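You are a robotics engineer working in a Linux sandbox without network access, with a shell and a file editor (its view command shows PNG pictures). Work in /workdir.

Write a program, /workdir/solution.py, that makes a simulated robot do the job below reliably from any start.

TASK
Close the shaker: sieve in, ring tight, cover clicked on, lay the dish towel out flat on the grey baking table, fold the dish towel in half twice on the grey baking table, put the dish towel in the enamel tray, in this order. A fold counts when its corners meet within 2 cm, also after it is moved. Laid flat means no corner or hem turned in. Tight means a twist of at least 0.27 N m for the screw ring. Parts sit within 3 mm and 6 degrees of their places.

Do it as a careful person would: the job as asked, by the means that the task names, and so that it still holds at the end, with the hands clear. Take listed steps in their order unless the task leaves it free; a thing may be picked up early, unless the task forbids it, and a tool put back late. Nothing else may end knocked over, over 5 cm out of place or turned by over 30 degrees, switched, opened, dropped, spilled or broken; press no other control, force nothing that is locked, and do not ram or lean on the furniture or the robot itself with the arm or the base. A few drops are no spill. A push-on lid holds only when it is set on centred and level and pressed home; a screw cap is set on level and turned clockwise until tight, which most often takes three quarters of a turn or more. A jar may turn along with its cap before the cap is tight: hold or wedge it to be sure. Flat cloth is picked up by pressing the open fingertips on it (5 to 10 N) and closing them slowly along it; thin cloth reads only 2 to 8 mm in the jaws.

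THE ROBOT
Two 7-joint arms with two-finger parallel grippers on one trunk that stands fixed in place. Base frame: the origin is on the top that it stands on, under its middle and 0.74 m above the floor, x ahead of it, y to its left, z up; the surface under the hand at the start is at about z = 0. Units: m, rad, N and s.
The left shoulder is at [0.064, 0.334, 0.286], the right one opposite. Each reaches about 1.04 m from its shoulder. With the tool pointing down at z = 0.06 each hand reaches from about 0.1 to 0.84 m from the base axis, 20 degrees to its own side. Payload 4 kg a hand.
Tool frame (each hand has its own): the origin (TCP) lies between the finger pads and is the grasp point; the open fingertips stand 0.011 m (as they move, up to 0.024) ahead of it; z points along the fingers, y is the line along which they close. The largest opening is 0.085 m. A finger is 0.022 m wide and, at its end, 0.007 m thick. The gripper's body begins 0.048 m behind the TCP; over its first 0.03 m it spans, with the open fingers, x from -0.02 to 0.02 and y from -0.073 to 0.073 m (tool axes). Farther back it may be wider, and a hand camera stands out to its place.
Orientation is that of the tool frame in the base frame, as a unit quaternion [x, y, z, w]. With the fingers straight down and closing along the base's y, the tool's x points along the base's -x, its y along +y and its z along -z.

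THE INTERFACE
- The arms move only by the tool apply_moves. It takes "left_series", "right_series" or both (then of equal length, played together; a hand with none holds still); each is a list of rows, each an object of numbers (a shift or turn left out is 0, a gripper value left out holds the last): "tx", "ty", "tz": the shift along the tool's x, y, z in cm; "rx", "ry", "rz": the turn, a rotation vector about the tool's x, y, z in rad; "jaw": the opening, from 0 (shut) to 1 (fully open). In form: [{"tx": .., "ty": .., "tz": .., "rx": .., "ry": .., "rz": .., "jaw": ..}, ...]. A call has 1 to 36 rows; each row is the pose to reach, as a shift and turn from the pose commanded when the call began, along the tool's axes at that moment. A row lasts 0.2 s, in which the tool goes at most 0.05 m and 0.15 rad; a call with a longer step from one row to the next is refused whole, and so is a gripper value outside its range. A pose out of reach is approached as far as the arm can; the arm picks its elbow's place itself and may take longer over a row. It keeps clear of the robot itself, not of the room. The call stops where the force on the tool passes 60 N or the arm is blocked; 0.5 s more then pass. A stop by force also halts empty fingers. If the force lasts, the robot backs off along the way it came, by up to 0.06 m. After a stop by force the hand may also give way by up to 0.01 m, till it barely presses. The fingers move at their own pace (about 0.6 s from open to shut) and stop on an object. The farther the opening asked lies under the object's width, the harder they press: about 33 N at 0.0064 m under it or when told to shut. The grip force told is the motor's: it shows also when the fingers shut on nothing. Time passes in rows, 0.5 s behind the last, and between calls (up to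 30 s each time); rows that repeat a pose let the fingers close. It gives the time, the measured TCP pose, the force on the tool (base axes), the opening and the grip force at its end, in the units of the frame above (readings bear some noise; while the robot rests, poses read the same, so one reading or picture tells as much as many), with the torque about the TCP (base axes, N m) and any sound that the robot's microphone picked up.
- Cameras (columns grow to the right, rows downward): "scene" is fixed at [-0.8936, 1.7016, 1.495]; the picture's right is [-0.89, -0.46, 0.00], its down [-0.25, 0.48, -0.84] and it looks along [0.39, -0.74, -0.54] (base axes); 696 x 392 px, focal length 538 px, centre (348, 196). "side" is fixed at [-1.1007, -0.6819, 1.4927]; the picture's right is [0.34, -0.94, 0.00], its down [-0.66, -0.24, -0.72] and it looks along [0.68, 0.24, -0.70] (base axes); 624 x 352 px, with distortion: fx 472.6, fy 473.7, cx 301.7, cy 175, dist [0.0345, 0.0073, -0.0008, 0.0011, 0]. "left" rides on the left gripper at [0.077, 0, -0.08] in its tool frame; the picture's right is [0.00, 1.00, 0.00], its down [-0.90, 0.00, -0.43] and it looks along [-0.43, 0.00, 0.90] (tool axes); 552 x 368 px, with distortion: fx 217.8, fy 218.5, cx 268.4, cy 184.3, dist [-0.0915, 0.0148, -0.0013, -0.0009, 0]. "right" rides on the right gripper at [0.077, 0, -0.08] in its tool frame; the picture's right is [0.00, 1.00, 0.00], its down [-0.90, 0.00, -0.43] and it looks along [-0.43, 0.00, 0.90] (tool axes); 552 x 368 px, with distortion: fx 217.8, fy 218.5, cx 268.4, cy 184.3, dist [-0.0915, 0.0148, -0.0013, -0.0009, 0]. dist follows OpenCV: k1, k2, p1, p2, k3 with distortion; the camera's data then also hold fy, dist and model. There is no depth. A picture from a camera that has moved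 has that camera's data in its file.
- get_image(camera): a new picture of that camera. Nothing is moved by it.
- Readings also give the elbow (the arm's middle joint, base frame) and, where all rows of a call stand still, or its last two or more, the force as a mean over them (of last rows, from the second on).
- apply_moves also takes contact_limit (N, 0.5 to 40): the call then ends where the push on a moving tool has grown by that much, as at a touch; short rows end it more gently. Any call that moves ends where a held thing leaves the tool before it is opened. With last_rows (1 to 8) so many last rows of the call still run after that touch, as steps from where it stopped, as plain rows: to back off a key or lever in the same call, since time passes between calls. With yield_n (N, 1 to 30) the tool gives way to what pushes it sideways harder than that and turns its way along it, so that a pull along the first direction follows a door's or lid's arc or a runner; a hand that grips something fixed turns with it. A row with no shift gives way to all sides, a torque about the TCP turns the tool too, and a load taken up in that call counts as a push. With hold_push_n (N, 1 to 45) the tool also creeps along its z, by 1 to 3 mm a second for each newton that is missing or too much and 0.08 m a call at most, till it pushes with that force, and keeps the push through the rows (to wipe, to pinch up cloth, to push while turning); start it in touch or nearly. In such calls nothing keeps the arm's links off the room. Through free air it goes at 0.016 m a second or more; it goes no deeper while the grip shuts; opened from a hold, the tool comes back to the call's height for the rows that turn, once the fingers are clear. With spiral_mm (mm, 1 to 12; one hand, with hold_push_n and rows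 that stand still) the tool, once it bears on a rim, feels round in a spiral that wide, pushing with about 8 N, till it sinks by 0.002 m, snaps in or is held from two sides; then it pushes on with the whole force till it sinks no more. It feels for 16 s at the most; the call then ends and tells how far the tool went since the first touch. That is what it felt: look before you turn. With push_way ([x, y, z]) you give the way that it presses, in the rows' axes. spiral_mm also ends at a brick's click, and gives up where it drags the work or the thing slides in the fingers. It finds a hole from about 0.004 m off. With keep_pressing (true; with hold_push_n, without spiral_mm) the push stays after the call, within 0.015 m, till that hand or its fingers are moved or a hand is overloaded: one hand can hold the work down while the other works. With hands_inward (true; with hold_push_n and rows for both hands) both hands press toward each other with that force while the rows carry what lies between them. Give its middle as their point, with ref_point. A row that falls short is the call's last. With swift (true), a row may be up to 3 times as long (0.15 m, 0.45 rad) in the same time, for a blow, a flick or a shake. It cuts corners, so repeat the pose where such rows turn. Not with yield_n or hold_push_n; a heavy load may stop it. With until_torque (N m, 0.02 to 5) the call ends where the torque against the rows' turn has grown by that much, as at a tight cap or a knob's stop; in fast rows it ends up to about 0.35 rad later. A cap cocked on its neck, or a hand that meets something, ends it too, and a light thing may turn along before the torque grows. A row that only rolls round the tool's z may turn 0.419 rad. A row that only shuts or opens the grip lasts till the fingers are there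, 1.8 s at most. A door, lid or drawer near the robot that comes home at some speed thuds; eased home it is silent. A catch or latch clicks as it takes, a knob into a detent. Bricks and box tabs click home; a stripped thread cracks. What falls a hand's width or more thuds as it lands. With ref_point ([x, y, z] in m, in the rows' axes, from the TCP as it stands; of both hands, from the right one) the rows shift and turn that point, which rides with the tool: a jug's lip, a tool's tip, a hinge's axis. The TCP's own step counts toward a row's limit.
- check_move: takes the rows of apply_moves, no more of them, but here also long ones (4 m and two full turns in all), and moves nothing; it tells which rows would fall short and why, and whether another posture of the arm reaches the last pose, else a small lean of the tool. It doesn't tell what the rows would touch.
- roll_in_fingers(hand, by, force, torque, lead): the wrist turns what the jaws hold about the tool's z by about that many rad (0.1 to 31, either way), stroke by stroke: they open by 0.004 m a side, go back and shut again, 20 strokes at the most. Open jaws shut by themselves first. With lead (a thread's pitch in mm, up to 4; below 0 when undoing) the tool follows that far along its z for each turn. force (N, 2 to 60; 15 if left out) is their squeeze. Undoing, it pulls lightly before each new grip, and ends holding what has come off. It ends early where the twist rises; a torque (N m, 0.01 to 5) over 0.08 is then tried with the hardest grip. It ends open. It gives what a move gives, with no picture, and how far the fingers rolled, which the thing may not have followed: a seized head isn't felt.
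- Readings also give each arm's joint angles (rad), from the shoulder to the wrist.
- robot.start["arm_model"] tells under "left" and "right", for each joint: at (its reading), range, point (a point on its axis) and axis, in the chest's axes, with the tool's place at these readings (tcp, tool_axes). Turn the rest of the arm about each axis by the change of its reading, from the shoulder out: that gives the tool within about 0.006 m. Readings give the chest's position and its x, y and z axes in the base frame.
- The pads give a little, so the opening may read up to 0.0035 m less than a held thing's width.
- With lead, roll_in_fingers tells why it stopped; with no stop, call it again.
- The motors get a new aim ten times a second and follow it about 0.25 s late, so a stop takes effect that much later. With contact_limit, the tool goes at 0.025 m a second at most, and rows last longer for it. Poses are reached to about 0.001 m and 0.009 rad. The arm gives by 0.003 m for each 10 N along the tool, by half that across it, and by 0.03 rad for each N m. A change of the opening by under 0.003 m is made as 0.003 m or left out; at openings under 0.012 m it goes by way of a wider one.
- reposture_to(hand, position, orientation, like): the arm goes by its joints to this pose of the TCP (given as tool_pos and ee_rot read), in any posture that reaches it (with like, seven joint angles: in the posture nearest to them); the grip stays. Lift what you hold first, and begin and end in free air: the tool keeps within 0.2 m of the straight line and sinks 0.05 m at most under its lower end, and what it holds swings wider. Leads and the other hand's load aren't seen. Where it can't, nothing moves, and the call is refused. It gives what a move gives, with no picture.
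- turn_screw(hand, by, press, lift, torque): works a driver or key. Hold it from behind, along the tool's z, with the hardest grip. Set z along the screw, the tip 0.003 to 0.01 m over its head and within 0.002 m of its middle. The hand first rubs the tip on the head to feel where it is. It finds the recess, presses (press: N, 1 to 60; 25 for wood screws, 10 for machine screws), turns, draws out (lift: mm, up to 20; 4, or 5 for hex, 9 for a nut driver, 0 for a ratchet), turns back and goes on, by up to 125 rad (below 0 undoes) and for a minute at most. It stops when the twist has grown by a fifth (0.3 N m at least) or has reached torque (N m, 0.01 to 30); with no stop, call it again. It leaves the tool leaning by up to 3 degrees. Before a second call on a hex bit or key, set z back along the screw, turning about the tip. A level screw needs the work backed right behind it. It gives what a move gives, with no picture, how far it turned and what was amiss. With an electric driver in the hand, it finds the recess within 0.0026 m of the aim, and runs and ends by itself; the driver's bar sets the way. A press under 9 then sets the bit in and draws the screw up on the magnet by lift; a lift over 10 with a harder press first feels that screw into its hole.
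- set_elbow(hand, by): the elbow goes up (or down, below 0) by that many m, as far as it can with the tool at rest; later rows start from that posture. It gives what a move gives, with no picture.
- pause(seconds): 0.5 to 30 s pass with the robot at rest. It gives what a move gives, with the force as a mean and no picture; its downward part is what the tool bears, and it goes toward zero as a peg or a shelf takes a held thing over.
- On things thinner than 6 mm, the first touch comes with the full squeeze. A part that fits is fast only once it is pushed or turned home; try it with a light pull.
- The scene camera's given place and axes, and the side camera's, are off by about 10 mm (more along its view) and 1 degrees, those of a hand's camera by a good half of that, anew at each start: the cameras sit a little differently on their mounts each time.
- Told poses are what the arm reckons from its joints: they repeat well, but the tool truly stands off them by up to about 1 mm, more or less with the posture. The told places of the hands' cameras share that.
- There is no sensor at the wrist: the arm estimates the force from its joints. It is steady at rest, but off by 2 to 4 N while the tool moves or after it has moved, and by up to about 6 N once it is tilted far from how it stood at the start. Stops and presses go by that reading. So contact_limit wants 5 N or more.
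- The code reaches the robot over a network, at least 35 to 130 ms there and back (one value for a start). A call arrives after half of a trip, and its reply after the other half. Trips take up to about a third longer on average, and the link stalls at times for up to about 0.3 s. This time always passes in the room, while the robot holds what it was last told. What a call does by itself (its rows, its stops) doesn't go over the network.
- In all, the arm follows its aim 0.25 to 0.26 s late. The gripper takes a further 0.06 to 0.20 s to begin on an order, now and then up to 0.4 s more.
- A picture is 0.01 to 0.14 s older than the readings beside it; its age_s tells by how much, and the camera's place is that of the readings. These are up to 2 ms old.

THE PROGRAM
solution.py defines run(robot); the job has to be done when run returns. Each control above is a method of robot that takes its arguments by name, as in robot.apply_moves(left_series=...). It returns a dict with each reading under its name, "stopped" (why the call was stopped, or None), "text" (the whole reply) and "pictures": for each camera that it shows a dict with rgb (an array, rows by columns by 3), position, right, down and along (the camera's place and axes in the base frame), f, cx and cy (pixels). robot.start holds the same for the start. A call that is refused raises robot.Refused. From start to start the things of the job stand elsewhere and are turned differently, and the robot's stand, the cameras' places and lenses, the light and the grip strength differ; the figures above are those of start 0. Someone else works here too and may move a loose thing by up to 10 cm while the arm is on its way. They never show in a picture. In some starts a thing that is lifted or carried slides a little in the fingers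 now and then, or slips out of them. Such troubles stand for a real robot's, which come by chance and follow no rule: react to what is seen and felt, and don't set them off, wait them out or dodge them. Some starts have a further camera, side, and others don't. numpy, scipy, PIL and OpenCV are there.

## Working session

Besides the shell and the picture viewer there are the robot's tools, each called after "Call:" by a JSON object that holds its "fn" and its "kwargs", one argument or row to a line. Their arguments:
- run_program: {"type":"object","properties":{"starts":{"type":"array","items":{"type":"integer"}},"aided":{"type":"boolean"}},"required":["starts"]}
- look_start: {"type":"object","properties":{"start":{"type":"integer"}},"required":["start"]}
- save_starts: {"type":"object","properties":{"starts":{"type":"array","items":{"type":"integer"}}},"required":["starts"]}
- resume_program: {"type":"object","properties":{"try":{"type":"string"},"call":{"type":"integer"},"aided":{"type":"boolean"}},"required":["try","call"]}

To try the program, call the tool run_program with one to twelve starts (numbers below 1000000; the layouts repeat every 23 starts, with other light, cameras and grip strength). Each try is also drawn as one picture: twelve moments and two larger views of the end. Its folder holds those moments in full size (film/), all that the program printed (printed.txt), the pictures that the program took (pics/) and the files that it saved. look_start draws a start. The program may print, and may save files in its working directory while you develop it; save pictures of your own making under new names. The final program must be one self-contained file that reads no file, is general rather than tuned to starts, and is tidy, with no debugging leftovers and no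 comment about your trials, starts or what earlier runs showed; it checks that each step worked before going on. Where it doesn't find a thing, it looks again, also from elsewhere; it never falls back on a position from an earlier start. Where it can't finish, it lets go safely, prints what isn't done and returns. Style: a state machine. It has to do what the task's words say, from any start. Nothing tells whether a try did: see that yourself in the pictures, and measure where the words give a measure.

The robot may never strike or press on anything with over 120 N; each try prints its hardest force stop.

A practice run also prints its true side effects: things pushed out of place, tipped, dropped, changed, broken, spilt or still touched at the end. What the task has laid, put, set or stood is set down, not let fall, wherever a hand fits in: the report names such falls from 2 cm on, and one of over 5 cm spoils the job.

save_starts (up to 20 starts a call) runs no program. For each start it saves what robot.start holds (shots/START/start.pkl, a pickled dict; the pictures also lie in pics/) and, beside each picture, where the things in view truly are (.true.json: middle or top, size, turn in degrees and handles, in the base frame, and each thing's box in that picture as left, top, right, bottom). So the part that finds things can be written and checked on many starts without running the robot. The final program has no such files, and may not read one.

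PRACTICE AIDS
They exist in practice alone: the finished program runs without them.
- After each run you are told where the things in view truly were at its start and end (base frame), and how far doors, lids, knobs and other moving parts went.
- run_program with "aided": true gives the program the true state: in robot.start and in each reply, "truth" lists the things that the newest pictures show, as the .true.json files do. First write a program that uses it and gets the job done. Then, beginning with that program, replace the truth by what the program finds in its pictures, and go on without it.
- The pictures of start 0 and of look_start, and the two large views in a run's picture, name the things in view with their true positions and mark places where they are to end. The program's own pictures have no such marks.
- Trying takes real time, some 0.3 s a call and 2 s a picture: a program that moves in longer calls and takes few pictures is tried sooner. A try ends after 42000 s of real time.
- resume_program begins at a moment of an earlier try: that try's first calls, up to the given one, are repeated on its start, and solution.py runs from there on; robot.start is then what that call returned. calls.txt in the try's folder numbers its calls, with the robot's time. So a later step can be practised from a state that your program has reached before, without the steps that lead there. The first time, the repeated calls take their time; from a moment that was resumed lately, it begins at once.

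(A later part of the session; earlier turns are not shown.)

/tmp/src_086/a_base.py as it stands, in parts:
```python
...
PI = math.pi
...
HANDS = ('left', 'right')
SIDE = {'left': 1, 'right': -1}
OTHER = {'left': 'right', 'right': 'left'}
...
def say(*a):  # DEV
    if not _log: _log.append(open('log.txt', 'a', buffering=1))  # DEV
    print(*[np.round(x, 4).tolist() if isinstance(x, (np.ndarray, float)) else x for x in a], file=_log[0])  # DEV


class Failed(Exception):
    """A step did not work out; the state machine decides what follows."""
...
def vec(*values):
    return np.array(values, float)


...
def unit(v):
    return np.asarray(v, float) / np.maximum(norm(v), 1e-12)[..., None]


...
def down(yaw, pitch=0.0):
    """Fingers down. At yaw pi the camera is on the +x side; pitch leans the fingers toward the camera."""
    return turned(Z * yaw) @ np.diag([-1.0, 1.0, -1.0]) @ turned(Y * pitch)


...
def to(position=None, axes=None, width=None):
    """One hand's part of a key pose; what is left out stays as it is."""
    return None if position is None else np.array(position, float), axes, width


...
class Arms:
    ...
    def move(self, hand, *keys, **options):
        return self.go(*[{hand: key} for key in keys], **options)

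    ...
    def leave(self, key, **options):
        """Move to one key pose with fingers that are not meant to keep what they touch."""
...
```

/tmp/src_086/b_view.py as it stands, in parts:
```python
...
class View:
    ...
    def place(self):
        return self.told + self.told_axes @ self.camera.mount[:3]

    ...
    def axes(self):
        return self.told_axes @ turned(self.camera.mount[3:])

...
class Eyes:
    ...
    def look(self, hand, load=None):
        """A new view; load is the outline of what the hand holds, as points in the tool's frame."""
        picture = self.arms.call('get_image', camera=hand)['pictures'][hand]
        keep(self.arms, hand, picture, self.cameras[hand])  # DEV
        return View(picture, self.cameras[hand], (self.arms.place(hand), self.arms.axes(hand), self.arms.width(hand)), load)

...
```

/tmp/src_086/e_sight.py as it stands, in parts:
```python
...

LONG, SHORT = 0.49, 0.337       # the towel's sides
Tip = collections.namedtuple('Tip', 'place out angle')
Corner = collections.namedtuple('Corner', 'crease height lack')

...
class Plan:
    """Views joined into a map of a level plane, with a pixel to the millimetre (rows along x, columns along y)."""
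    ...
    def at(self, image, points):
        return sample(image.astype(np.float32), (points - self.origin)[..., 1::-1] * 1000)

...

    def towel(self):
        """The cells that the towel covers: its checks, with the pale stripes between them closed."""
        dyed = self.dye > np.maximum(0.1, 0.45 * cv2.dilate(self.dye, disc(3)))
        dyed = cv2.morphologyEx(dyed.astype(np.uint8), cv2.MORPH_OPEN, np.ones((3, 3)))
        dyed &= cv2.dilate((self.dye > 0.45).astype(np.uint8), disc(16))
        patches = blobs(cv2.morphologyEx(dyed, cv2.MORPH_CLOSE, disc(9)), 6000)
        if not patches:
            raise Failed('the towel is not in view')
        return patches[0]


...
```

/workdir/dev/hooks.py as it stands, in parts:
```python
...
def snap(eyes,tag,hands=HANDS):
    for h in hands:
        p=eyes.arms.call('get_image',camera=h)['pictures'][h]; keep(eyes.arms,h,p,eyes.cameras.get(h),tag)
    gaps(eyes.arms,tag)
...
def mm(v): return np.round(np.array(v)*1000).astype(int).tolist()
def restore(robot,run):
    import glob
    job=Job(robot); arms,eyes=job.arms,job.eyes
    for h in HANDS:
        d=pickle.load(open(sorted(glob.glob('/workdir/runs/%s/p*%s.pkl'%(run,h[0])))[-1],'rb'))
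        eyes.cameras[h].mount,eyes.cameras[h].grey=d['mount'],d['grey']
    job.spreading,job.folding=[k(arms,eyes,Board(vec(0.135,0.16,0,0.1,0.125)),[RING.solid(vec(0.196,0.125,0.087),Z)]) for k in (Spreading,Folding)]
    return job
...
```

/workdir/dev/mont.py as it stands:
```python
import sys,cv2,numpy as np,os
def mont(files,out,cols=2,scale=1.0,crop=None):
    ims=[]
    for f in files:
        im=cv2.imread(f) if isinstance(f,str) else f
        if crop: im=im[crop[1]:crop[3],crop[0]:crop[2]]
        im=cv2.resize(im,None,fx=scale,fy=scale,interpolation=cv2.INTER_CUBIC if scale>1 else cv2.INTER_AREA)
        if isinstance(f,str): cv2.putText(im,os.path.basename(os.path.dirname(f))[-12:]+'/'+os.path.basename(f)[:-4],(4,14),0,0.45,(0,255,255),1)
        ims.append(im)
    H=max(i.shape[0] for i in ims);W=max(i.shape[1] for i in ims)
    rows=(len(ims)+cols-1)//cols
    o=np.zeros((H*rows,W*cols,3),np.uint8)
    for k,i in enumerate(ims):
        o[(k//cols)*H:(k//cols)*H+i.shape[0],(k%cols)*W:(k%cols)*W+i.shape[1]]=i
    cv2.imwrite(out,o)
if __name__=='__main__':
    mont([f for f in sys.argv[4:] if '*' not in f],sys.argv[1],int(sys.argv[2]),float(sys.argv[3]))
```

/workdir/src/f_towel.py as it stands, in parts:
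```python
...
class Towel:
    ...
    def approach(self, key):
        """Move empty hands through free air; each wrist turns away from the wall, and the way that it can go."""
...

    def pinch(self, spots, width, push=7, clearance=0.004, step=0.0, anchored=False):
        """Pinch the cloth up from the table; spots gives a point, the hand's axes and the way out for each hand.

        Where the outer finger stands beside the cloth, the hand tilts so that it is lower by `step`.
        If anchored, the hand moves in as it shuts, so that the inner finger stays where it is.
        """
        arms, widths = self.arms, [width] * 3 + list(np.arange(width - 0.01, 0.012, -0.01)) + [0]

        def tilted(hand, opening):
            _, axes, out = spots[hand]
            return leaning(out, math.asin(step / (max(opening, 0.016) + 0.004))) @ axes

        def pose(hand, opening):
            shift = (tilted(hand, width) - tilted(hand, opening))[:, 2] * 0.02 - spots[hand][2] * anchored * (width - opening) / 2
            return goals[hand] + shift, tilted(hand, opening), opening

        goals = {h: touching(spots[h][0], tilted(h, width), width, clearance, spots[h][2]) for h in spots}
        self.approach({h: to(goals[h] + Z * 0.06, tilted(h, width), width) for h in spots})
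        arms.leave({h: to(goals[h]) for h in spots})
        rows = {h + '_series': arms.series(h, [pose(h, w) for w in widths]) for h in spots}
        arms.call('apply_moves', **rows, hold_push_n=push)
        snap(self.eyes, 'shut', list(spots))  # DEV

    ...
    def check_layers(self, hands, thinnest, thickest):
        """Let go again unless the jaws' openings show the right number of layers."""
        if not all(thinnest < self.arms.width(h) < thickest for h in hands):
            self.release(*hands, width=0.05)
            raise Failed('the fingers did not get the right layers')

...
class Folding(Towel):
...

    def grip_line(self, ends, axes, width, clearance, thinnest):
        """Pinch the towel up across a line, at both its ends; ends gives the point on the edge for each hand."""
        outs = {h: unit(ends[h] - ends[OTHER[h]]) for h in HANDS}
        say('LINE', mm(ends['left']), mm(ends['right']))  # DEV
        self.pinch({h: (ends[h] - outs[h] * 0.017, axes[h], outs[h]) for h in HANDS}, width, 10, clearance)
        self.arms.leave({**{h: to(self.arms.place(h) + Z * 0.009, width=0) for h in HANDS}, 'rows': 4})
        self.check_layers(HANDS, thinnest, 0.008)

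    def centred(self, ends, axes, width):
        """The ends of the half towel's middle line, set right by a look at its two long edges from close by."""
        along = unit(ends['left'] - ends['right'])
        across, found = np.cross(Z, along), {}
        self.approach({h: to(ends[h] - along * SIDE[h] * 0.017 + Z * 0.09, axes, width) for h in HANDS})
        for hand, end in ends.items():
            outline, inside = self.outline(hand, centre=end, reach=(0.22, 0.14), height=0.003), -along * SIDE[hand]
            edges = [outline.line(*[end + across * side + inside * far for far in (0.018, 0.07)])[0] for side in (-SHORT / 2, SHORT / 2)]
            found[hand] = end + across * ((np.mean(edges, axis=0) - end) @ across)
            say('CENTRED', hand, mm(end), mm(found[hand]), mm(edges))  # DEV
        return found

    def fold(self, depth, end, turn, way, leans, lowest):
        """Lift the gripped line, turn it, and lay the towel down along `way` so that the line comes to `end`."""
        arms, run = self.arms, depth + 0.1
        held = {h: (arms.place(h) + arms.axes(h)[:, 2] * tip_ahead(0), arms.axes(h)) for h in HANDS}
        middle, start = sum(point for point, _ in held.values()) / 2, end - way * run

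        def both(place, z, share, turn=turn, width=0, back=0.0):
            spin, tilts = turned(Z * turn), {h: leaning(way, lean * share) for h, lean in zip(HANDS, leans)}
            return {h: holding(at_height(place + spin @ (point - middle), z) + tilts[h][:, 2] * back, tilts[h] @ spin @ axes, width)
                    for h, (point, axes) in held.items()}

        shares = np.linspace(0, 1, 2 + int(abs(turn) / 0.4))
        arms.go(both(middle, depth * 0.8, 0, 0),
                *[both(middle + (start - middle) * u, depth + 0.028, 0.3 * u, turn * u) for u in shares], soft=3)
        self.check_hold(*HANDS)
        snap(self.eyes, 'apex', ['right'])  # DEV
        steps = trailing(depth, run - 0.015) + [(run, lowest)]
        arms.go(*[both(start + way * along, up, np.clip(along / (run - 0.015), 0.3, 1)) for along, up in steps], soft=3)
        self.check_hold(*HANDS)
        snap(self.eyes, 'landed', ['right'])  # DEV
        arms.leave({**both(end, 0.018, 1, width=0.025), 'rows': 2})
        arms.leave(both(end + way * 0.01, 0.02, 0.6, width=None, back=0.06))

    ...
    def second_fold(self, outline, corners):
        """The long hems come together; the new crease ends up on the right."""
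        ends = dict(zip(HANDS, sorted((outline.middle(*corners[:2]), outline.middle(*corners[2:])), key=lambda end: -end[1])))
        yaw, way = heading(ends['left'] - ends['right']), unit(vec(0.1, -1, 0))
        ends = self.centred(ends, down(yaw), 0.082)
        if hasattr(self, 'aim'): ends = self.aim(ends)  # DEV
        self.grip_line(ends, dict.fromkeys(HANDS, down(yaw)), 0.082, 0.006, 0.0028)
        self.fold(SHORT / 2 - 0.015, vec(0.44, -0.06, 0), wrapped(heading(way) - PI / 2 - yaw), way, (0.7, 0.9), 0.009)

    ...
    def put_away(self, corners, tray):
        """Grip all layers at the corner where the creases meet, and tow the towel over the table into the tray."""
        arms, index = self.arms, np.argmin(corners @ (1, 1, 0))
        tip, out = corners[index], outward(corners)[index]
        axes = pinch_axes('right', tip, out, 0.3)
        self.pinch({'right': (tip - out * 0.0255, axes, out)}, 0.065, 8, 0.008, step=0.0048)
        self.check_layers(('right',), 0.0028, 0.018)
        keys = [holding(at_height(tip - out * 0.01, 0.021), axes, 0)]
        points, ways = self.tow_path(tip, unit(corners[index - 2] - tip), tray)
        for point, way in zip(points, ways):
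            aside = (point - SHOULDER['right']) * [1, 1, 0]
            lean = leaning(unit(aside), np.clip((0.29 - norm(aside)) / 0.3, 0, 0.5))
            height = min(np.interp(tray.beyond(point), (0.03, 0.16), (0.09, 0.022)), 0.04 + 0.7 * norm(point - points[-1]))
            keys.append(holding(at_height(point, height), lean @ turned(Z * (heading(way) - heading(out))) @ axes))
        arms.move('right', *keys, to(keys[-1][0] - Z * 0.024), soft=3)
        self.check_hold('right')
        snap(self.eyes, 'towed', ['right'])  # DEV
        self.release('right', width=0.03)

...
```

Call:
{"fn": "resume_program", "kwargs": {
  "try": "088_start4",
  "call": 317,
  "aided": true
}}

```text
start 4: the program ran to its end; ended at 604 s after 22 calls; force stops 0; side effects: none; picture: runs/089_start4/film.png
truly, at the start (base frame, m): sieve top middle [0.263, 0.23, 0.018], turned -85.0 degrees; screw ring middle [0.047, 0.229, 0.02], turned -90.0 degrees; dust cover middle [0.08, 0.115, 0.019], turned -90.0 degrees; dish towel middle [0.194, -0.237, 0.025], its own corners [[0.267, -0.345, 0.001], [0.157, -0.23, 0.001], [0.082, -0.209, 0.013], [0.257, -0.311, 0.041]], 16% lying open; grey baking table top [0.33, -0.23, 0.0], turned 90.0 degrees; towel tray top [0.133, -0.55, 0.004], turned -100.0 degrees; enamel tray middle [0.133, -0.55, 0.014], turned -100.0 degrees
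truly, at the end (base frame, m): screw ring middle [0.15, 0.126, 0.094], turned 96.0 degrees; dust cover middle [0.15, 0.126, 0.109], turned -70.0 degrees; dish towel middle [0.427, -0.011, 0.004], its own corners [[0.54, 0.091, 0.004], [0.536, 0.091, 0.001], [0.509, 0.099, 0.001], [0.516, 0.073, 0.001]], 28% lying open; grey baking table top [0.33, -0.23, 0.0], turned 90.0 degrees; towel tray top [0.133, -0.55, 0.004], turned -100.0 degrees; shaker can middle [0.15, 0.126, 0.055], turned -52.0 degrees; small drying board middle [0.135, 0.16, 0.006], turned -90.0 degrees
truly, parts that move: pink mailer lid turns from 90 (shut) to 0 (open) degrees: -0 at the start, -0 to -0 on the way, -0 at the end; pink mailer right lid wing turns from 90 (shut) to 0 (open) degrees: 0 at the start, 0 to 0 on the way, 0 at the end; pink mailer back wall turns from 90 (shut) to 0 (open) degrees: -0 at the start, -0 to -0 on the way, -0 at the end; pink mailer left outer wall turns from 90 (shut) to 0 (open) degrees: 0 at the start, 0 to 0 on the way, 0 at the end; pink mailer right outer wall turns from 90 (shut) to 0 (open) degrees: -0 at the start, -0 to -0 on the way, -0 at the end; pink mailer front wall turns from 90 (shut) to 0 (open) degrees: 0 at the start, 0 to 0 on the way, 0 at the end; pink mailer right wall top turns from 90 (shut) to 0 (open) degrees: 0 at the start, 0 to 0 on the way, 0 at the end; pink mailer right front ear turns from 90 (shut) to 0 (open) degrees: -0 at the start, -0 to -0 on the way, -0 at the end
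```

```bash
cd /workdir/runs; grep -E "^(GAPS|STATE|FAILED|RECT|CORNER|LINE|CENT)|apply.*g[1-9]" 089*/log.txt | cut -c1-170; sed -n '315,319p' 088*/calls.txt | cut -c1-100
```

```text
STATE inspect half call 0 t 563.8
GAPS survey (624 -102 5) (622 -100 1) (278 -97 1) (285 -98 3) 01:4 32:7 03:339 12:344 02:346 13:337 0.52
RECT [[277, -97], [619, -102], [624, 138], [283, 143]] sides [342, 240, 341, 241] bulge 5 skew 3 blunt [5, 3, 1, 3]
STATE second fold call 3 t 567.5
GAPS survey (624 -102 5) (622 -100 1) (278 -97 1) (285 -98 3) 01:4 32:7 03:339 12:344 02:346 13:337 0.52
CENTRED left [453, 139, 0] [450, 139, 0] [[618, 77, 0], [278, 96, 0]]
GAPS survey (624 -102 5) (622 -100 1) (278 -97 1) (285 -98 3) 01:4 32:7 03:339 12:344 02:346 13:337 0.52
CENTRED right [448, -101, 0] [448, -101, 0] [[620, -51, 0], [280, -37, 0]]
LINE [450, 139, 0] [448, -101, 0]
10 apply t=586.8(208) l [0.4503, 0.1206, 0.0259] F[0.2, 0.0, 11.0] w0.0061 g19 r [0.4502, -0.083, 0.0267] F[-0.3, -0.7, 10.7] w0.0051 g5
GAPS shut (589 -100 5) (588 -98 1) (313 -95 1) (320 -96 3) 01:4 32:7 03:269 12:275 02:276 13:268 0.4
13 apply t=588.8(33) l [0.4495, 0.1215, 0.0291] F[0.7, -0.2, 0.5] w0.0040 g35 r [0.4486, -0.0833, 0.0314] F[-0.8, 0.9, 0.7] w0.0051 g5
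14 apply t=593.9(100) l [0.3136, 0.1747, 0.2051] F[1.4, 2.1, -0.5] w0.0040 g35 r [0.5161, 0.1976, 0.2032] F[-1.6, 0.9, 1.3] w0.0048 g5
GAPS apex (529 224 44) (524 195 44) (504 191 30) (510 170 48) 01:29 32:28 03:57 12:24 02:43 13:28 0.08
16 apply t=597.2(64) l [0.3395, -0.0866, 0.0278] F[2.8, 2.8, 1.4] w0.0035 g35 r [0.5439, -0.0671, 0.0255] F[-5.0, 4.6, 1.1] w0.0051 g5
GAPS landed (542 91 4) (538 91 1) (511 99 1) (518 73 1) 01:5 32:26 03:30 12:28 02:32 13:26 0.26
STATE find tray call 19 t 600.0
GAPS survey (540 91 4) (536 91 1) (509 99 1) (516 73 1) 01:5 32:26 03:30 12:28 02:32 13:26 0.28
315 561.6 s get_image
316 562.6 s apply_moves
317 563.8 s apply_moves
318 567.4 s apply_moves
319 567.5 s get_image
```

```bash
cd /workdir; ls runs/089_start4 | grep png | tr '\n' ' '; python3 dev/mont.py v/m.png 2 1.25 runs/089_start4/p007l.png runs/089_start4/p008r.png runs/089_start4/p011lshut.png runs/089_start4/p012rshut.png runs/089_start4/p015rapex.png runs/089_start4/p021l.png 2>&1 | tail -1; cat src/b_view.py | sed -n 1,110p
```

```text
film.png p002l.png p003map.png p003r.png p006l.png p006map.png p007map.png p007r.png p011lshut.png p012rshut.png p015rapex.png p017rlanded.png p021l.png p022map.png p022r.png 

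# ---------------------------------------------------------------- pictures

class Camera:
    """What is learnt about a camera: its offset from the told pose (own axes) and how it renders grey."""

    def __init__(self):
        self.mount, self.grey = np.zeros(6), None


class View:
    """One picture, with its geometry and its colours relative to the grey table."""

    def __init__(self, picture, camera, tool=None, load=None):
        self.camera, self.tool, self.load = camera, tool, load
        self.told = np.array(picture['position'], float)
        self.told_axes = Rot.from_matrix(np.column_stack([picture[k] for k in ('right', 'down', 'along')])).as_matrix()
        self.focal = vec(picture['f'], picture.get('fy', picture['f']))
        self.centre = vec(picture['cx'], picture['cy'])
        self.dist = np.array(picture.get('dist', np.zeros(5)), float)
        rgb = picture['rgb'].astype(np.float32)
        level = rgb.mean(axis=2)
        bright = (level >= np.median(level)) & (rgb.max(axis=2) < 250)
        if camera.grey is None:
            camera.grey = np.median(rgb[bright] / level[bright, None], axis=0)
        self.rgb = rgb / (camera.grey * np.median(level[bright])).astype(np.float32)
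        red, green, blue = cv2.split(cv2.GaussianBlur(self.rgb, (0, 0), 0.6))
        self.level = (red + green + blue) / 3
        self.redness = np.log((red + 0.06) / (green + 0.06))
        self.yellowness = np.log((green + 0.06) / (blue + 0.06))
        self.colour = cv2.merge([self.level, 1.5 * (red - green), 1.5 * (green - blue)])

    @property
    def place(self):
        return self.told + self.told_axes @ self.camera.mount[:3]

    @property
    def axes(self):
        return self.told_axes @ turned(self.camera.mount[3:])

    def project(self, points):
        local = (points - self.place) @ self.axes
        flat = local[..., :2] / np.maximum(local[..., 2:], 1e-3)
        x, y = np.moveaxis(flat / np.maximum(norm(flat) / 2, 1)[..., None], -1, 0)
        k1, k2, p1, p2, k3 = self.dist
        r2 = x * x + y * y
        scale = 1 + r2 * (k1 + r2 * (k2 + r2 * k3))
        return np.stack([x * scale + 2 * p1 * x * y + p2 * (r2 + 2 * x * x),
                         y * scale + 2 * p2 * x * y + p1 * (r2 + 2 * y * y)], axis=-1) * self.focal + self.centre

    def rays(self, pixels):
        matrix = np.array([[self.focal[0], 0, self.centre[0]], [0, self.focal[1], self.centre[1]], [0, 0, 1]])
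        flat = cv2.undistortPoints(np.array(pixels, float).reshape(-1, 1, 2), matrix, self.dist).reshape(-1, 2)
        return unit(np.c_[flat, np.ones(len(flat))] @ self.axes.T)

    def on_plane(self, pixels, height):
        rays = self.rays(pixels)
        return self.place + rays * ((height - self.place[2]) / np.minimum(rays[:, 2:], -1e-3))

    def clear(self, solids=(), margin=3):
        """1 where the picture is hidden neither by the hand's fingers and load nor by the hull of one of the solids."""
        mask = np.ones(self.level.shape, np.uint8)
        solids = list(solids)
        if self.tool is not None:
            position, axes, width = self.tool
            tip, half = tip_ahead(width), width / 2
            sections = [(0.011, half, half + 0.008, tip), (0.011, half, half + 0.012, tip - 0.036),
                        (0.019, half - 0.006, half + 0.03, tip - 0.042), (0.02, 0, 0.075, -0.055)]
            solids += [] if self.load is None else [position + self.load @ axes.T]
            for side in (-1, 1):
                rims = [[(x * s, y * side, z) for s in (-1, 1) for y in (inner, outer)] for x, inner, outer, z in sections]
                solids += [position + np.array(a + b) @ axes.T for a, b in zip(rims, rims[1:])]
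        for solid in solids:
            cv2.fillConvexPoly(mask, cv2.convexHull(np.round(self.project(solid)).astype(np.int32)), 0)
        return cv2.erode(mask, np.ones((2 * margin + 1,) * 2), borderValue=0).astype(np.float32)


def sample(image, pixels):
    """Values of an image at an array of pixel positions of any shape; 0 outside."""
    flat = pixels.reshape(-1, 2).astype(np.float32)
    grid = np.resize(flat, (-(-len(flat) // 1024), 1024, 2))
    values = cv2.remap(image, grid[..., 0], grid[..., 1], cv2.INTER_LINEAR)
    return values.reshape(-1, *image.shape[2:])[:len(flat)].reshape(pixels.shape[:-1] + image.shape[2:])


def blobs(mask, least=1):
    """The connected parts of a mask, largest first."""
    _, labels, stats, _ = cv2.connectedComponentsWithStats(mask.astype(np.uint8))
    return [labels == i + 1 for i in np.argsort(-stats[1:, cv2.CC_STAT_AREA]) if stats[i + 1, cv2.CC_STAT_AREA] >= least]


def pixels_of(mask):
    return np.argwhere(mask)[:, ::-1].astype(float)


def edge_normals(view, points, along):
    """Pixels of points on a curve, and the curve's normals in the picture (to the right of `along`, seen from above)."""
    pixels = view.project(points)
    tangent = unit(view.project(points + along * 0.0005) - pixels)
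    return pixels, np.stack([-tangent[..., 1], tangent[..., 0]], axis=-1)


def nearest_edges(image, pixels, normals, reach):
    """Offset along each normal to the best edge within reach, and its contrast. In a
    one-channel image only edges count that fall along the normal."""
    steps = np.arange(-reach - 1, reach + 1.01, 0.25)
    profile = sample(image, pixels[:, None] + steps[:, None] * normals[:, None])
    fall = profile[:, :-6] - profile[:, 6:]
    contrast, steps = norm(fall) if fall.ndim == 3 else fall, steps[3:-3]
    peak = np.pad((contrast[:, 1:-1] >= contrast[:, :-2]) & (contrast[:, 1:-1] > contrast[:, 2:]), ((0, 0), (1, 1)))
```

```bash
cd /workdir; python3 dev/mont.py v/m.png 2 1.25 runs/089_start4/p006l.png runs/089_start4/p007r.png runs/089_start4/p011lshut.png runs/089_start4/p012rshut.png runs/089_start4/p006map.png runs/089_start4/p007map.png 2>&1 | tail -1
```

```text
(no output)
```

View /workdir/v/m.png

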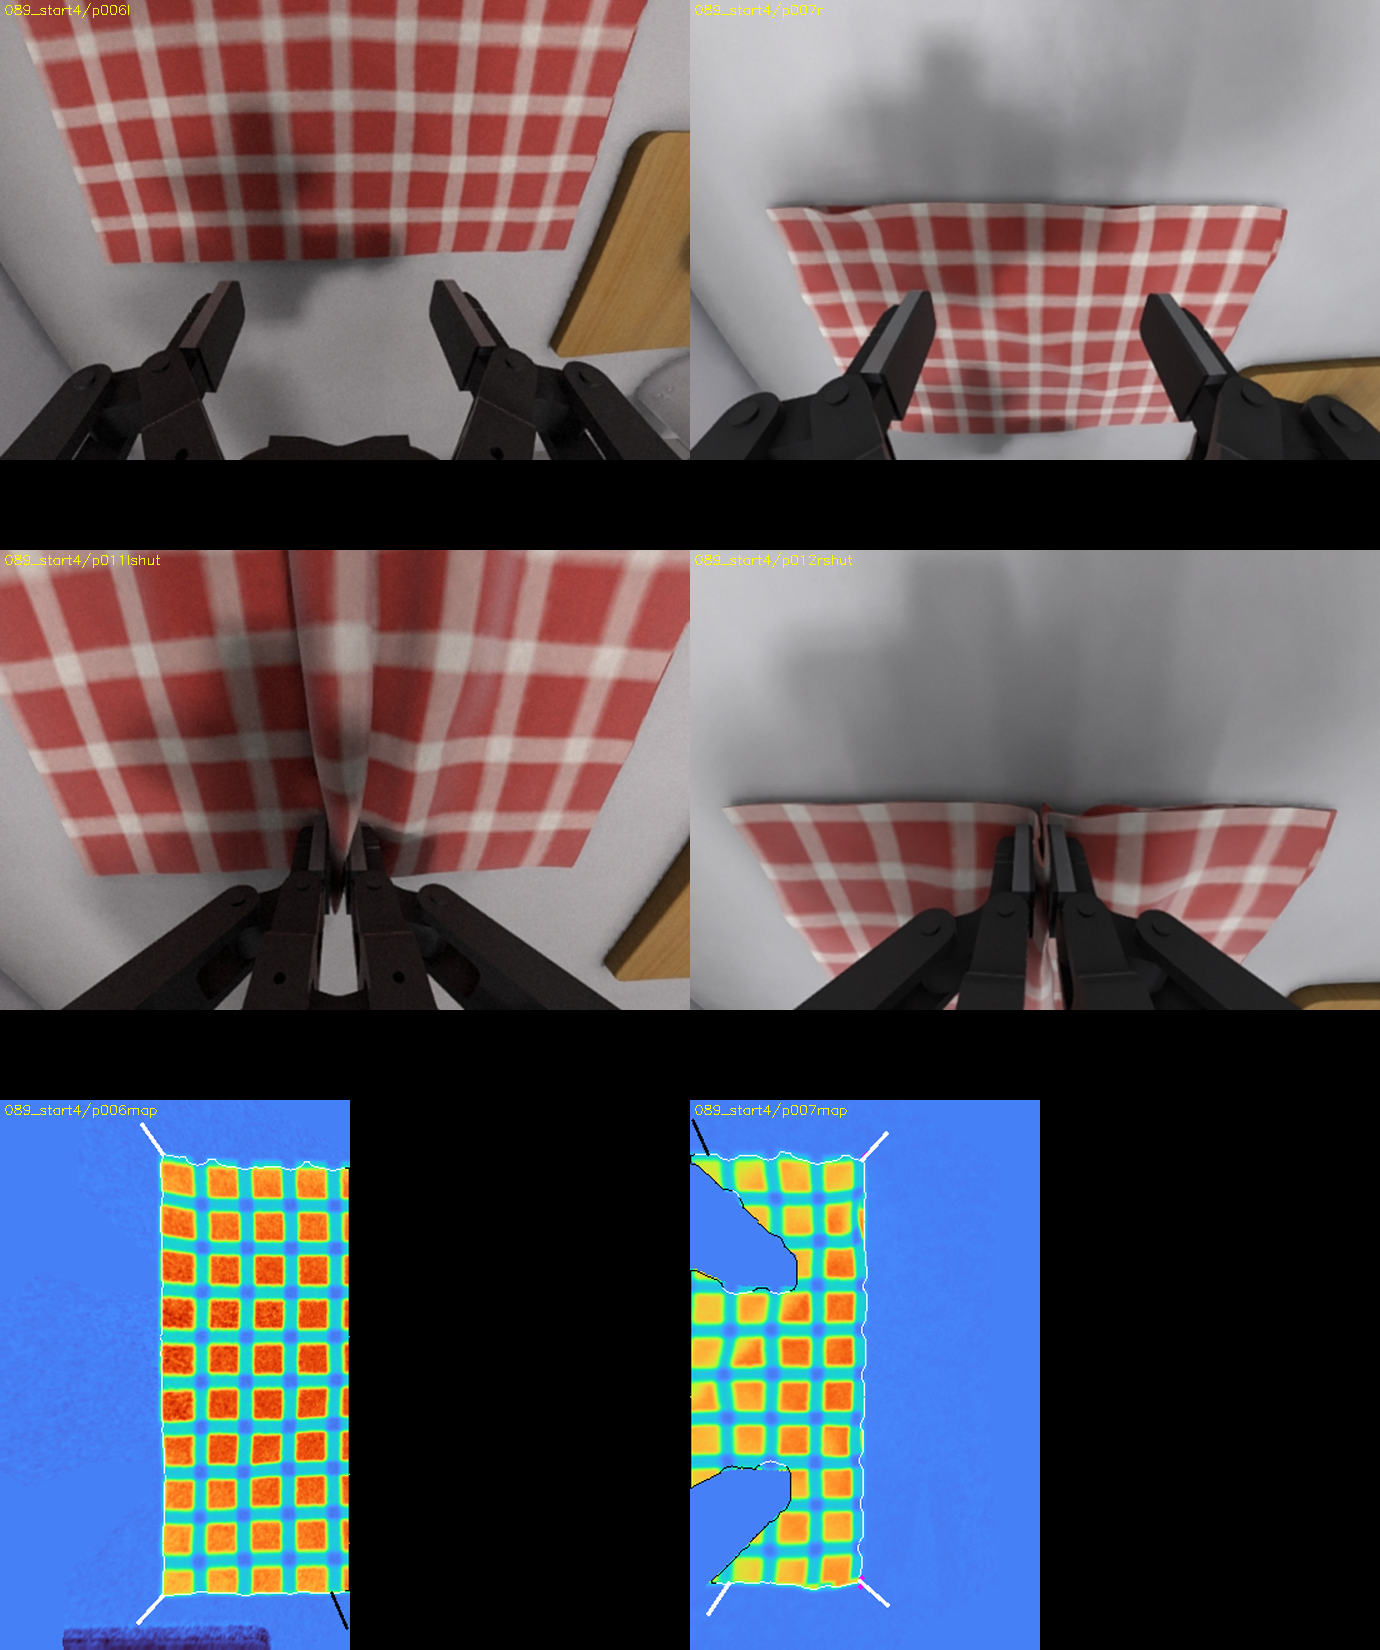

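```bash
cd /workdir; python3 - <<'EOF'
import cv2,numpy as np
def crop(f,box,s):
    im=cv2.imread(f); x0,y0,x1,y1=box; return cv2.resize(im[y0:y1,x0:x1],None,fx=s,fy=s,interpolation=cv2.INTER_CUBIC)
a=crop('runs/089_start4/p015rapex.png',(190,100,360,300),2.6)
b=crop('runs/089_start4/p017rlanded.png',(170,100,340,300),2.6)
c=crop('runs/088_start4/p069lshut.png',(190,100,360,300),2.6)
top=np.hstack([a,b,c])
d=cv2.imread('runs/089_start4/p022map.png')[100:420,250:560]; e=cv2.imread('runs/088_start4/p080map.png')[100:420,250:560]
f=crop('runs/089_start4/p011lshut.png',(190,100,360,300),2.6)
bot=np.hstack([cv2.resize(d,(442,520)),cv2.resize(e,(442,520)),f])
cv2.imwrite('v/m.png',np.vstack([top,bot]))
EOF
```

```text
(no output)
```

View /workdir/v/m.png

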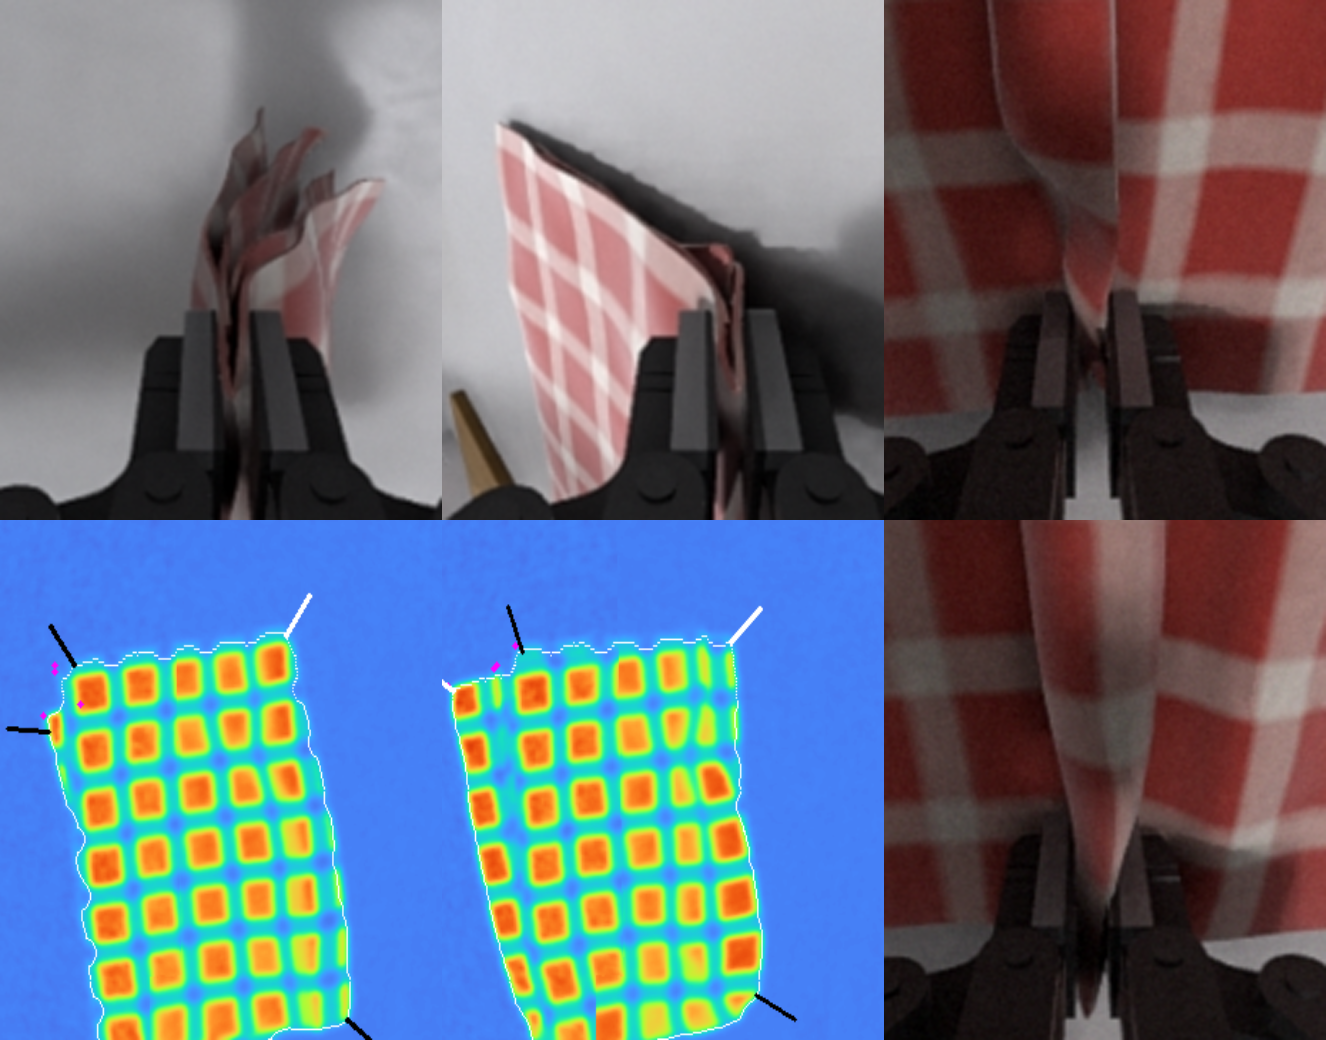

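```bash
cd /workdir; python3 - <<'EOF'
s=open('src/e_sight.py').read()
s=s.replace('''LONG, SHORT = 0.49, 0.337       # the towel's sides
''','''LONG, SHORT = 0.49, 0.337       # the towel's sides
CHECK = 0.035                   # from one of its stripes to the next
''')
s=s.replace('''    def towel(self):''','''    def section(self, place, across, inside):
        """Across a strip of the towel that begins at a place: the offsets of its middle and of the nearest pale stripe."""
        offsets, depths = np.arange(-0.2, 0.2, 0.0005), np.arange(0.008, 0.05, 0.001)
        points = place + offsets[:, None, None] * across + depths[:, None] * inside
        seen = self.at(self.seen, points)
        profile = (self.at(self.dye, points) * seen).sum(axis=1) / np.maximum(seen.sum(axis=1), 1)
        dyed, bell = offsets[profile > 0.12], np.cos(np.clip(offsets / CHECK, -1, 1) * PI / 2) ** 2
        if not len(dyed) or abs(np.ptp(dyed) - SHORT) > 0.03:
            raise Failed("the towel's width is not in view")
        say('WIDTH', mm(dyed[[0, -1]]))  # DEV
        return (dyed[0] + dyed[-1]) / 2, np.angle(-(profile * bell) @ np.exp(2j * PI * offsets / CHECK)) * CHECK / (2 * PI)

    def towel(self):''')
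open('src/e_sight.py','w').write(s)
s=open('src/f_towel.py').read()
a=s.index('    def centred('); b=s.index('    def fold(')
s=s[:a]+'''    def centred(self, ends, axes, width):
        """The ends of the upper layer's middle line, from close by.

        At the crease it lies halfway between the edges. At the hems, where the lower layer may stick out, a stripe shows it.
        """
        along = unit(ends['left'] - ends['right'])
        across = np.cross(Z, along)
        self.approach({h: to(ends[h] - along * SIDE[h] * 0.017 + Z * 0.09, axes, width) for h in HANDS})
        (middle, stripe), (other_middle, other_stripe) = (
            Plan([self.eyes.look(h)], ends[h], (0.22, 0.1), self.red_things, 0.004).section(ends[h], across, -along * SIDE[h]) for h in HANDS)
        say('CENTRED', mm(list(ends.values())), np.round(vec(middle, stripe, other_middle, other_stripe) * 1000, 1))  # DEV
        return {'left': ends['left'] + across * middle, 'right': ends['right'] + across * (other_stripe + middle - stripe)}

'''+s[b:]
a=s.index('    def grip_line('); b=s.index('    def centred(')
s=s[:a]+'''    def grip_line(self, ends, axes, width, clearance, thinnest):
        """Pinch the towel up across a line, at both its ends; ends gives the point on the edge for each hand."""
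        outs = {h: unit(ends[h] - ends[OTHER[h]]) for h in HANDS}
        say('LINE', mm(ends['left']), mm(ends['right']))  # DEV
        self.pinch({h: (ends[h] - outs[h] * 0.017, axes[h], outs[h]) for h in HANDS}, width, 10, clearance, until=getattr(self, 'until', 0.028))
        self.arms.leave({h: to(self.arms.place(h) + Z * 0.007) for h in HANDS})
        self.arms.leave({**{h: to(width=0) for h in HANDS}, 'rows': 4})
        snap(self.eyes, 'closed')  # DEV
        self.check_layers(HANDS, thinnest, 0.007)

'''+s[b:]
s=s.replace("step=0.0, anchored=False):","step=0.0, until=0.0):")
s=s.replace("""        If anchored, the hand moves in as it shuts, so that the inner finger stays where it is.
""","")
s=s.replace("list(np.arange(width - 0.01, 0.012, -0.01)) + [0]","list(np.arange(width - 0.01, max(until + 0.004, 0.012), -0.01)) + [until]")
s=s.replace(" - spots[hand][2] * anchored * (width - opening) / 2","")
s=s.replace("dict.fromkeys(HANDS, down(yaw)), 0.082, 0.006, 0.0028)","dict.fromkeys(HANDS, down(yaw)), getattr(self, 'opening', 0.082), 0.006, 0.0028)")
open('src/f_towel.py','w').write(s)
EOF
cat > dev/t.py <<'EOF'
def run(robot):
    job=restore(robot,'068_start4')
    n=int(os.getcwd().split('/')[-1][:3])
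    job.folding.opening, job.folding.until = {90:(0.082,0.028),91:(0.076,0.022),92:(0.052,0.022)}[n]
    job.until=720; job.stop=('find tray','spread','untangle','inspect')
    job.visits['second fold']=7
    job.run('inspect half')
EOF
python3 dev/build.py dev/t.py
```

```text
(no output)
```

Call:
{"fn": "resume_program", "kwargs": {
  "try": "088_start4",
  "call": 317,
  "aided": true
}}

```text
start 4: the program ran to its end; ended at 599 s after 23 calls; force stops 0; side effects: none; picture: runs/090_start4/film.png
truly, at the start (base frame, m): sieve top middle [0.263, 0.23, 0.018], turned -85.0 degrees; screw ring middle [0.047, 0.229, 0.02], turned -90.0 degrees; dust cover middle [0.08, 0.115, 0.019], turned -90.0 degrees; dish towel middle [0.194, -0.237, 0.025], its own corners [[0.267, -0.345, 0.001], [0.157, -0.23, 0.001], [0.082, -0.209, 0.013], [0.257, -0.311, 0.041]], 16% lying open; grey baking table top [0.33, -0.23, 0.0], turned 90.0 degrees; towel tray top [0.133, -0.55, 0.004], turned -100.0 degrees; enamel tray middle [0.133, -0.55, 0.014], turned -100.0 degrees
truly, at the end (base frame, m): screw ring middle [0.15, 0.126, 0.094], turned 96.0 degrees; dust cover middle [0.15, 0.126, 0.109], turned -70.0 degrees; dish towel middle [0.436, 0.001, 0.004], its own corners [[0.543, 0.093, 0.008], [0.541, 0.094, 0.003], [0.539, 0.104, 0.001], [0.532, 0.07, 0.001]], 27% lying open; grey baking table top [0.33, -0.23, 0.0], turned 90.0 degrees; towel tray top [0.133, -0.55, 0.004], turned -100.0 degrees; shaker can middle [0.15, 0.126, 0.055], turned -52.0 degrees; small drying board middle [0.135, 0.16, 0.006], turned -90.0 degrees
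truly, parts that move: pink mailer back wall turns from 90 (shut) to 0 (open) degrees: -0 at the start, -0 to -0 on the way, -0 at the end; pink mailer left outer wall turns from 90 (shut) to 0 (open) degrees: 0 at the start, 0 to 0 on the way, 0 at the end; pink mailer lid turns from 90 (shut) to 0 (open) degrees: -0 at the start, -0 to -0 on the way, -0 at the end; pink mailer left inner wall turns from 90 (shut) to 0 (open) degrees: 0 at the start, 0 to 0 on the way, 0 at the end; pink mailer left front ear turns from 90 (shut) to 0 (open) degrees: -0 at the start, -0 to -0 on the way, -0 at the end; pink mailer front wall turns from 90 (shut) to 0 (open) degrees: 0 at the start, 0 to 0 on the way, 0 at the end
```

Call:
{"fn": "resume_program", "kwargs": {
  "try": "088_start4",
  "call": 317,
  "aided": true
}}

```text
start 4: the program ran to its end; ended at 597 s after 22 calls; force stops 0; side effects: none; picture: runs/091_start4/film.png
truly, at the start (base frame, m): sieve top middle [0.263, 0.23, 0.018], turned -85.0 degrees; screw ring middle [0.047, 0.229, 0.02], turned -90.0 degrees; dust cover middle [0.08, 0.115, 0.019], turned -90.0 degrees; dish towel middle [0.194, -0.237, 0.025], its own corners [[0.267, -0.345, 0.001], [0.157, -0.23, 0.001], [0.082, -0.209, 0.013], [0.257, -0.311, 0.041]], 16% lying open; grey baking table top [0.33, -0.23, 0.0], turned 90.0 degrees; towel tray top [0.133, -0.55, 0.004], turned -100.0 degrees; enamel tray middle [0.133, -0.55, 0.014], turned -100.0 degrees
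truly, at the end (base frame, m): screw ring middle [0.15, 0.126, 0.094], turned 96.0 degrees; dust cover middle [0.15, 0.126, 0.109], turned -70.0 degrees; dish towel middle [0.431, 0.003, 0.004], its own corners [[0.544, 0.092, 0.007], [0.54, 0.095, 0.001], [0.515, 0.123, 0.001], [0.527, 0.098, 0.001]], 28% lying open; grey baking table top [0.33, -0.23, 0.0], turned 90.0 degrees; towel tray top [0.133, -0.55, 0.004], turned -100.0 degrees; shaker can middle [0.15, 0.126, 0.055], turned -52.0 degrees; small drying board middle [0.135, 0.16, 0.006], turned -90.0 degrees
truly, parts that move: pink mailer back wall turns from 90 (shut) to 0 (open) degrees: -0 at the start, -0 to -0 on the way, -0 at the end; pink mailer left outer wall turns from 90 (shut) to 0 (open) degrees: 0 at the start, 0 to 0 on the way, 0 at the end; pink mailer lid turns from 90 (shut) to 0 (open) degrees: -0 at the start, -0 to -0 on the way, -0 at the end; pink mailer left inner wall turns from 90 (shut) to 0 (open) degrees: 0 at the start, 0 to 0 on the way, 0 at the end; pink mailer left front ear turns from 90 (shut) to 0 (open) degrees: -0 at the start, -0 to -0 on the way, -0 at the end; pink mailer front wall turns from 90 (shut) to 0 (open) degrees: 0 at the start, 0 to 0 on the way, 0 at the end
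```

Call:
{"fn": "resume_program", "kwargs": {
  "try": "088_start4",
  "call": 317,
  "aided": true
}}

```text
start 4: the program ran to its end; ended at 596 s after 23 calls; force stops 0; side effects: none; picture: runs/092_start4/film.png
truly, at the start (base frame, m): sieve top middle [0.263, 0.23, 0.018], turned -85.0 degrees; screw ring middle [0.047, 0.229, 0.02], turned -90.0 degrees; dust cover middle [0.08, 0.115, 0.019], turned -90.0 degrees; dish towel middle [0.194, -0.237, 0.025], its own corners [[0.267, -0.345, 0.001], [0.157, -0.23, 0.001], [0.082, -0.209, 0.013], [0.257, -0.311, 0.041]], 16% lying open; grey baking table top [0.33, -0.23, 0.0], turned 90.0 degrees; towel tray top [0.133, -0.55, 0.004], turned -100.0 degrees; enamel tray middle [0.133, -0.55, 0.014], turned -100.0 degrees
truly, at the end (base frame, m): screw ring middle [0.15, 0.126, 0.094], turned 96.0 degrees; dust cover middle [0.15, 0.126, 0.109], turned -70.0 degrees; dish towel middle [0.435, 0.015, 0.004], its own corners [[0.541, 0.109, 0.006], [0.541, 0.112, 0.002], [0.543, 0.11, 0.001], [0.546, 0.096, 0.001]], 27% lying open; grey baking table top [0.33, -0.23, 0.0], turned 90.0 degrees; towel tray top [0.133, -0.55, 0.004], turned -100.0 degrees; shaker can middle [0.15, 0.126, 0.055], turned -52.0 degrees; small drying board middle [0.135, 0.16, 0.006], turned -90.0 degrees
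truly, parts that move: pink mailer back wall turns from 90 (shut) to 0 (open) degrees: -0 at the start, -0 to -0 on the way, -0 at the end; pink mailer left outer wall turns from 90 (shut) to 0 (open) degrees: 0 at the start, 0 to 0 on the way, 0 at the end; pink mailer lid turns from 90 (shut) to 0 (open) degrees: -0 at the start, -0 to -0 on the way, -0 at the end; pink mailer left inner wall turns from 90 (shut) to 0 (open) degrees: 0 at the start, 0 to 0 on the way, 0 at the end; pink mailer left front ear turns from 90 (shut) to 0 (open) degrees: -0 at the start, -0 to -0 on the way, -0 at the end; pink mailer front wall turns from 90 (shut) to 0 (open) degrees: 0 at the start, 0 to 0 on the way, 0 at the end
```

```bash
cd /workdir/runs; for r in 090 091 092; do echo == $r; grep -E "^(GAPS|FAILED|LINE|CENT|WIDTH)|apply.*g[1-9]" $r*/log.txt | grep -v "GAPS survey" | cut -c1-170; done
```

```text
== 090
WIDTH [-168, 175]
WIDTH [-170, 172]
CENTRED [[453, 139, 0], [448, -101, 0]] [3.3, 5.1, 0.5, 0.2]
LINE [450, 139, 0] [449, -101, 0]
10 apply t=582.2(82) l [0.4505, 0.1209, 0.0254] F[-0.7, 0.6, 10.6] w0.0269 g1 r [0.4519, -0.0831, 0.0262] F[0.6, 1.2, 9.3] w0.0259 g1
GAPS shut (599 -101 4) (597 -99 1) (309 -100 1) (315 -101 3) 01:4 32:6 03:284 12:288 02:290 13:282 0.43
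15 apply t=587.1(26) l [0.4498, 0.1213, 0.0321] F[-0.2, -1.2, -1.1] w0.0040 g36 r [0.452, -0.083, 0.0335] F[-1.4, -0.1, 0.1] w0.0040 g35
GAPS closed (591 -101 5) (588 -100 1) (305 -97 1) (315 -100 3) 01:5 32:10 03:276 12:283 02:286 13:273 0.42
18 apply t=592.5(71) l [0.3147, 0.1735, 0.2049] F[1.5, -1.1, -1.4] w0.0040 g35 r [0.5155, 0.1994, 0.2036] F[-2.7, 1.4, 0.3] w0.0040 g35
GAPS apex (534 231 47) (532 207 44) (534 206 31) (536 184 44) 01:24 32:25 03:47 12:13 02:29 13:23 0.07
20 apply t=595.8(37) l [0.3402, -0.0887, 0.0272] F[1.8, 0.9, -1.5] w0.0040 g35 r [0.5437, -0.0651, 0.0252] F[-3.8, 5.7, 1.4] w0.0040 g35
GAPS landed (543 93 8) (541 94 3) (539 104 1) (532 70 1) 01:5 32:34 03:26 12:10 02:13 13:25 0.26
== 091
WIDTH [-168, 175]
WIDTH [-170, 172]
CENTRED [[453, 139, 0], [448, -101, 0]] [3.3, 5.1, 0.5, 0.2]
LINE [450, 139, 0] [449, -101, 0]
10 apply t=581.5(80) l [0.4512, 0.1204, 0.0257] F[0.8, -0.1, 9.6] w0.0211 g1 r [0.4517, -0.0835, 0.0266] F[1.2, 1.0, 9.7] w0.0208 g2
GAPS shut (600 -100 4) (598 -99 1) (304 -98 1) (314 -100 3) 01:3 32:10 03:286 12:294 02:296 13:284 0.43
14 apply t=585.2(27) l [0.4504, 0.1226, 0.0276] F[0.5, -0.5, -0.6] w0.0040 g35 r [0.4497, -0.0848, 0.0286] F[-0.8, 0.9, 0.5] w0.0035 g36
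GAPS closed (589 -103 5) (588 -101 1) (289 -85 1) (299 -88 3) 01:4 32:10 03:290 12:299 02:300 13:289 0.42
17 apply t=590.6(108) l [0.312, 0.1754, 0.2051] F[0.4, 1.1, -1.1] w0.0040 g35 r [0.5178, 0.199, 0.2031] F[-3.3, 1.4, 0.7] w0.0040 g35
GAPS apex (531 230 46) (528 199 42) (512 200 6) (520 185 28) 01:31 32:27 03:49 12:39 02:53 13:21 0.07
19 apply t=593.9(74) l [0.3385, -0.0872, 0.0262] F[1.3, 2.3, -0.3] w0.0040 g35 r [0.5451, -0.0656, 0.0243] F[-2.0, 4.9, 3.3] w0.0040 g35
GAPS landed (544 93 7) (540 95 1) (515 123 1) (527 98 1) 01:7 32:27 03:18 12:37 02:42 13:13 0.27
== 092
WIDTH [-169, 175]
WIDTH [-170, 172]
CENTRED [[453, 139, 0], [448, -101, 0]] [2.8, 4.7, 0.5, 0.3]
LINE [450, 139, 0] [450, -101, 0]
10 apply t=580.0(49) l [0.451, 0.1209, 0.0256] F[0.7, 0.7, 9.7] w0.0216 g1 r [0.4513, -0.0824, 0.0265] F[-1.5, 0.6, 12.0] w0.0216 g1
GAPS shut (610 -102 4) (608 -100 1) (295 -98 1) (301 -99 3) 01:4 32:6 03:309 12:313 02:315 13:307 0.46
15 apply t=584.3(17) l [0.4509, 0.1211, 0.0321] F[0.3, -1.2, -1.5] w0.0035 g36 r [0.4516, -0.0821, 0.0338] F[-1.1, -0.1, 0.5] w0.0035 g35
GAPS closed (607 -102 5) (605 -101 1) (298 -100 1) (306 -101 3) 01:4 32:8 03:301 12:307 02:309 13:299 0.46
18 apply t=589.6(63) l [0.3147, 0.1754, 0.2059] F[0.4, 0.7, 1.5] w0.0032 g35 r [0.5161, 0.1986, 0.2038] F[-0.6, 0.4, 0.1] w0.0032 g35
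GAPS apex (533 231 29) (532 211 27) (537 210 23) (534 186 32) 01:20 32:25 03:45 12:6 02:22 13:25 0.06
20 apply t=592.9(31) l [0.3409, -0.0877, 0.0266] F[1.8, 0.7, -0.6] w0.0035 g35 r [0.5434, -0.0661, 0.025] F[-2.2, 5.2, 2.9] w0.0032 g35
GAPS landed (541 109 6) (541 112 2) (543 110 1) (546 95 1) 01:5 32:15 03:15 12:3 02:5 13:17 0.26
```

```bash
cd /workdir; python3 - <<'EOF'
s=open('src/f_towel.py').read()
s=s.replace("getattr(self, 'opening', 0.082), 0.006, 0.0028)","0.052, 0.006, 0.0028)").replace("self.centred(ends, down(yaw), 0.082)","self.centred(ends, down(yaw), 0.052)")
s=s.replace("until=getattr(self, 'until', 0.028))","until=0.022)")
s=s.replace("""        arms.move('right', *keys, to(keys[-1][0] - Z * 0.024), soft=3)
""","""        for k in (3, 6, 8) if getattr(self, 'trace', 0) else (): arms.move('right', *keys[:k - getattr(self, 'k', 0)], soft=3); keys = keys[k - getattr(self, 'k', 0):]; self.k = k; snap(self.eyes, 'tow', ['right'])  # DEV
        arms.move('right', *keys, to(keys[-1][0] - Z * 0.024), soft=3)
""")
open('src/f_towel.py','w').write(s)
EOF
cat > dev/t.py <<'EOF'
def run(robot):
    job=restore(robot,'068_start4')
    job.until=720; job.stop=('spread','untangle','inspect'); job.folding.trace=1
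    job.run('find tray')
EOF
python3 dev/build.py dev/t.py; tail -n 2 runs/092*/calls.txt
```

```text
339 594.0 s apply_moves
340 595.8 s apply_moves
```

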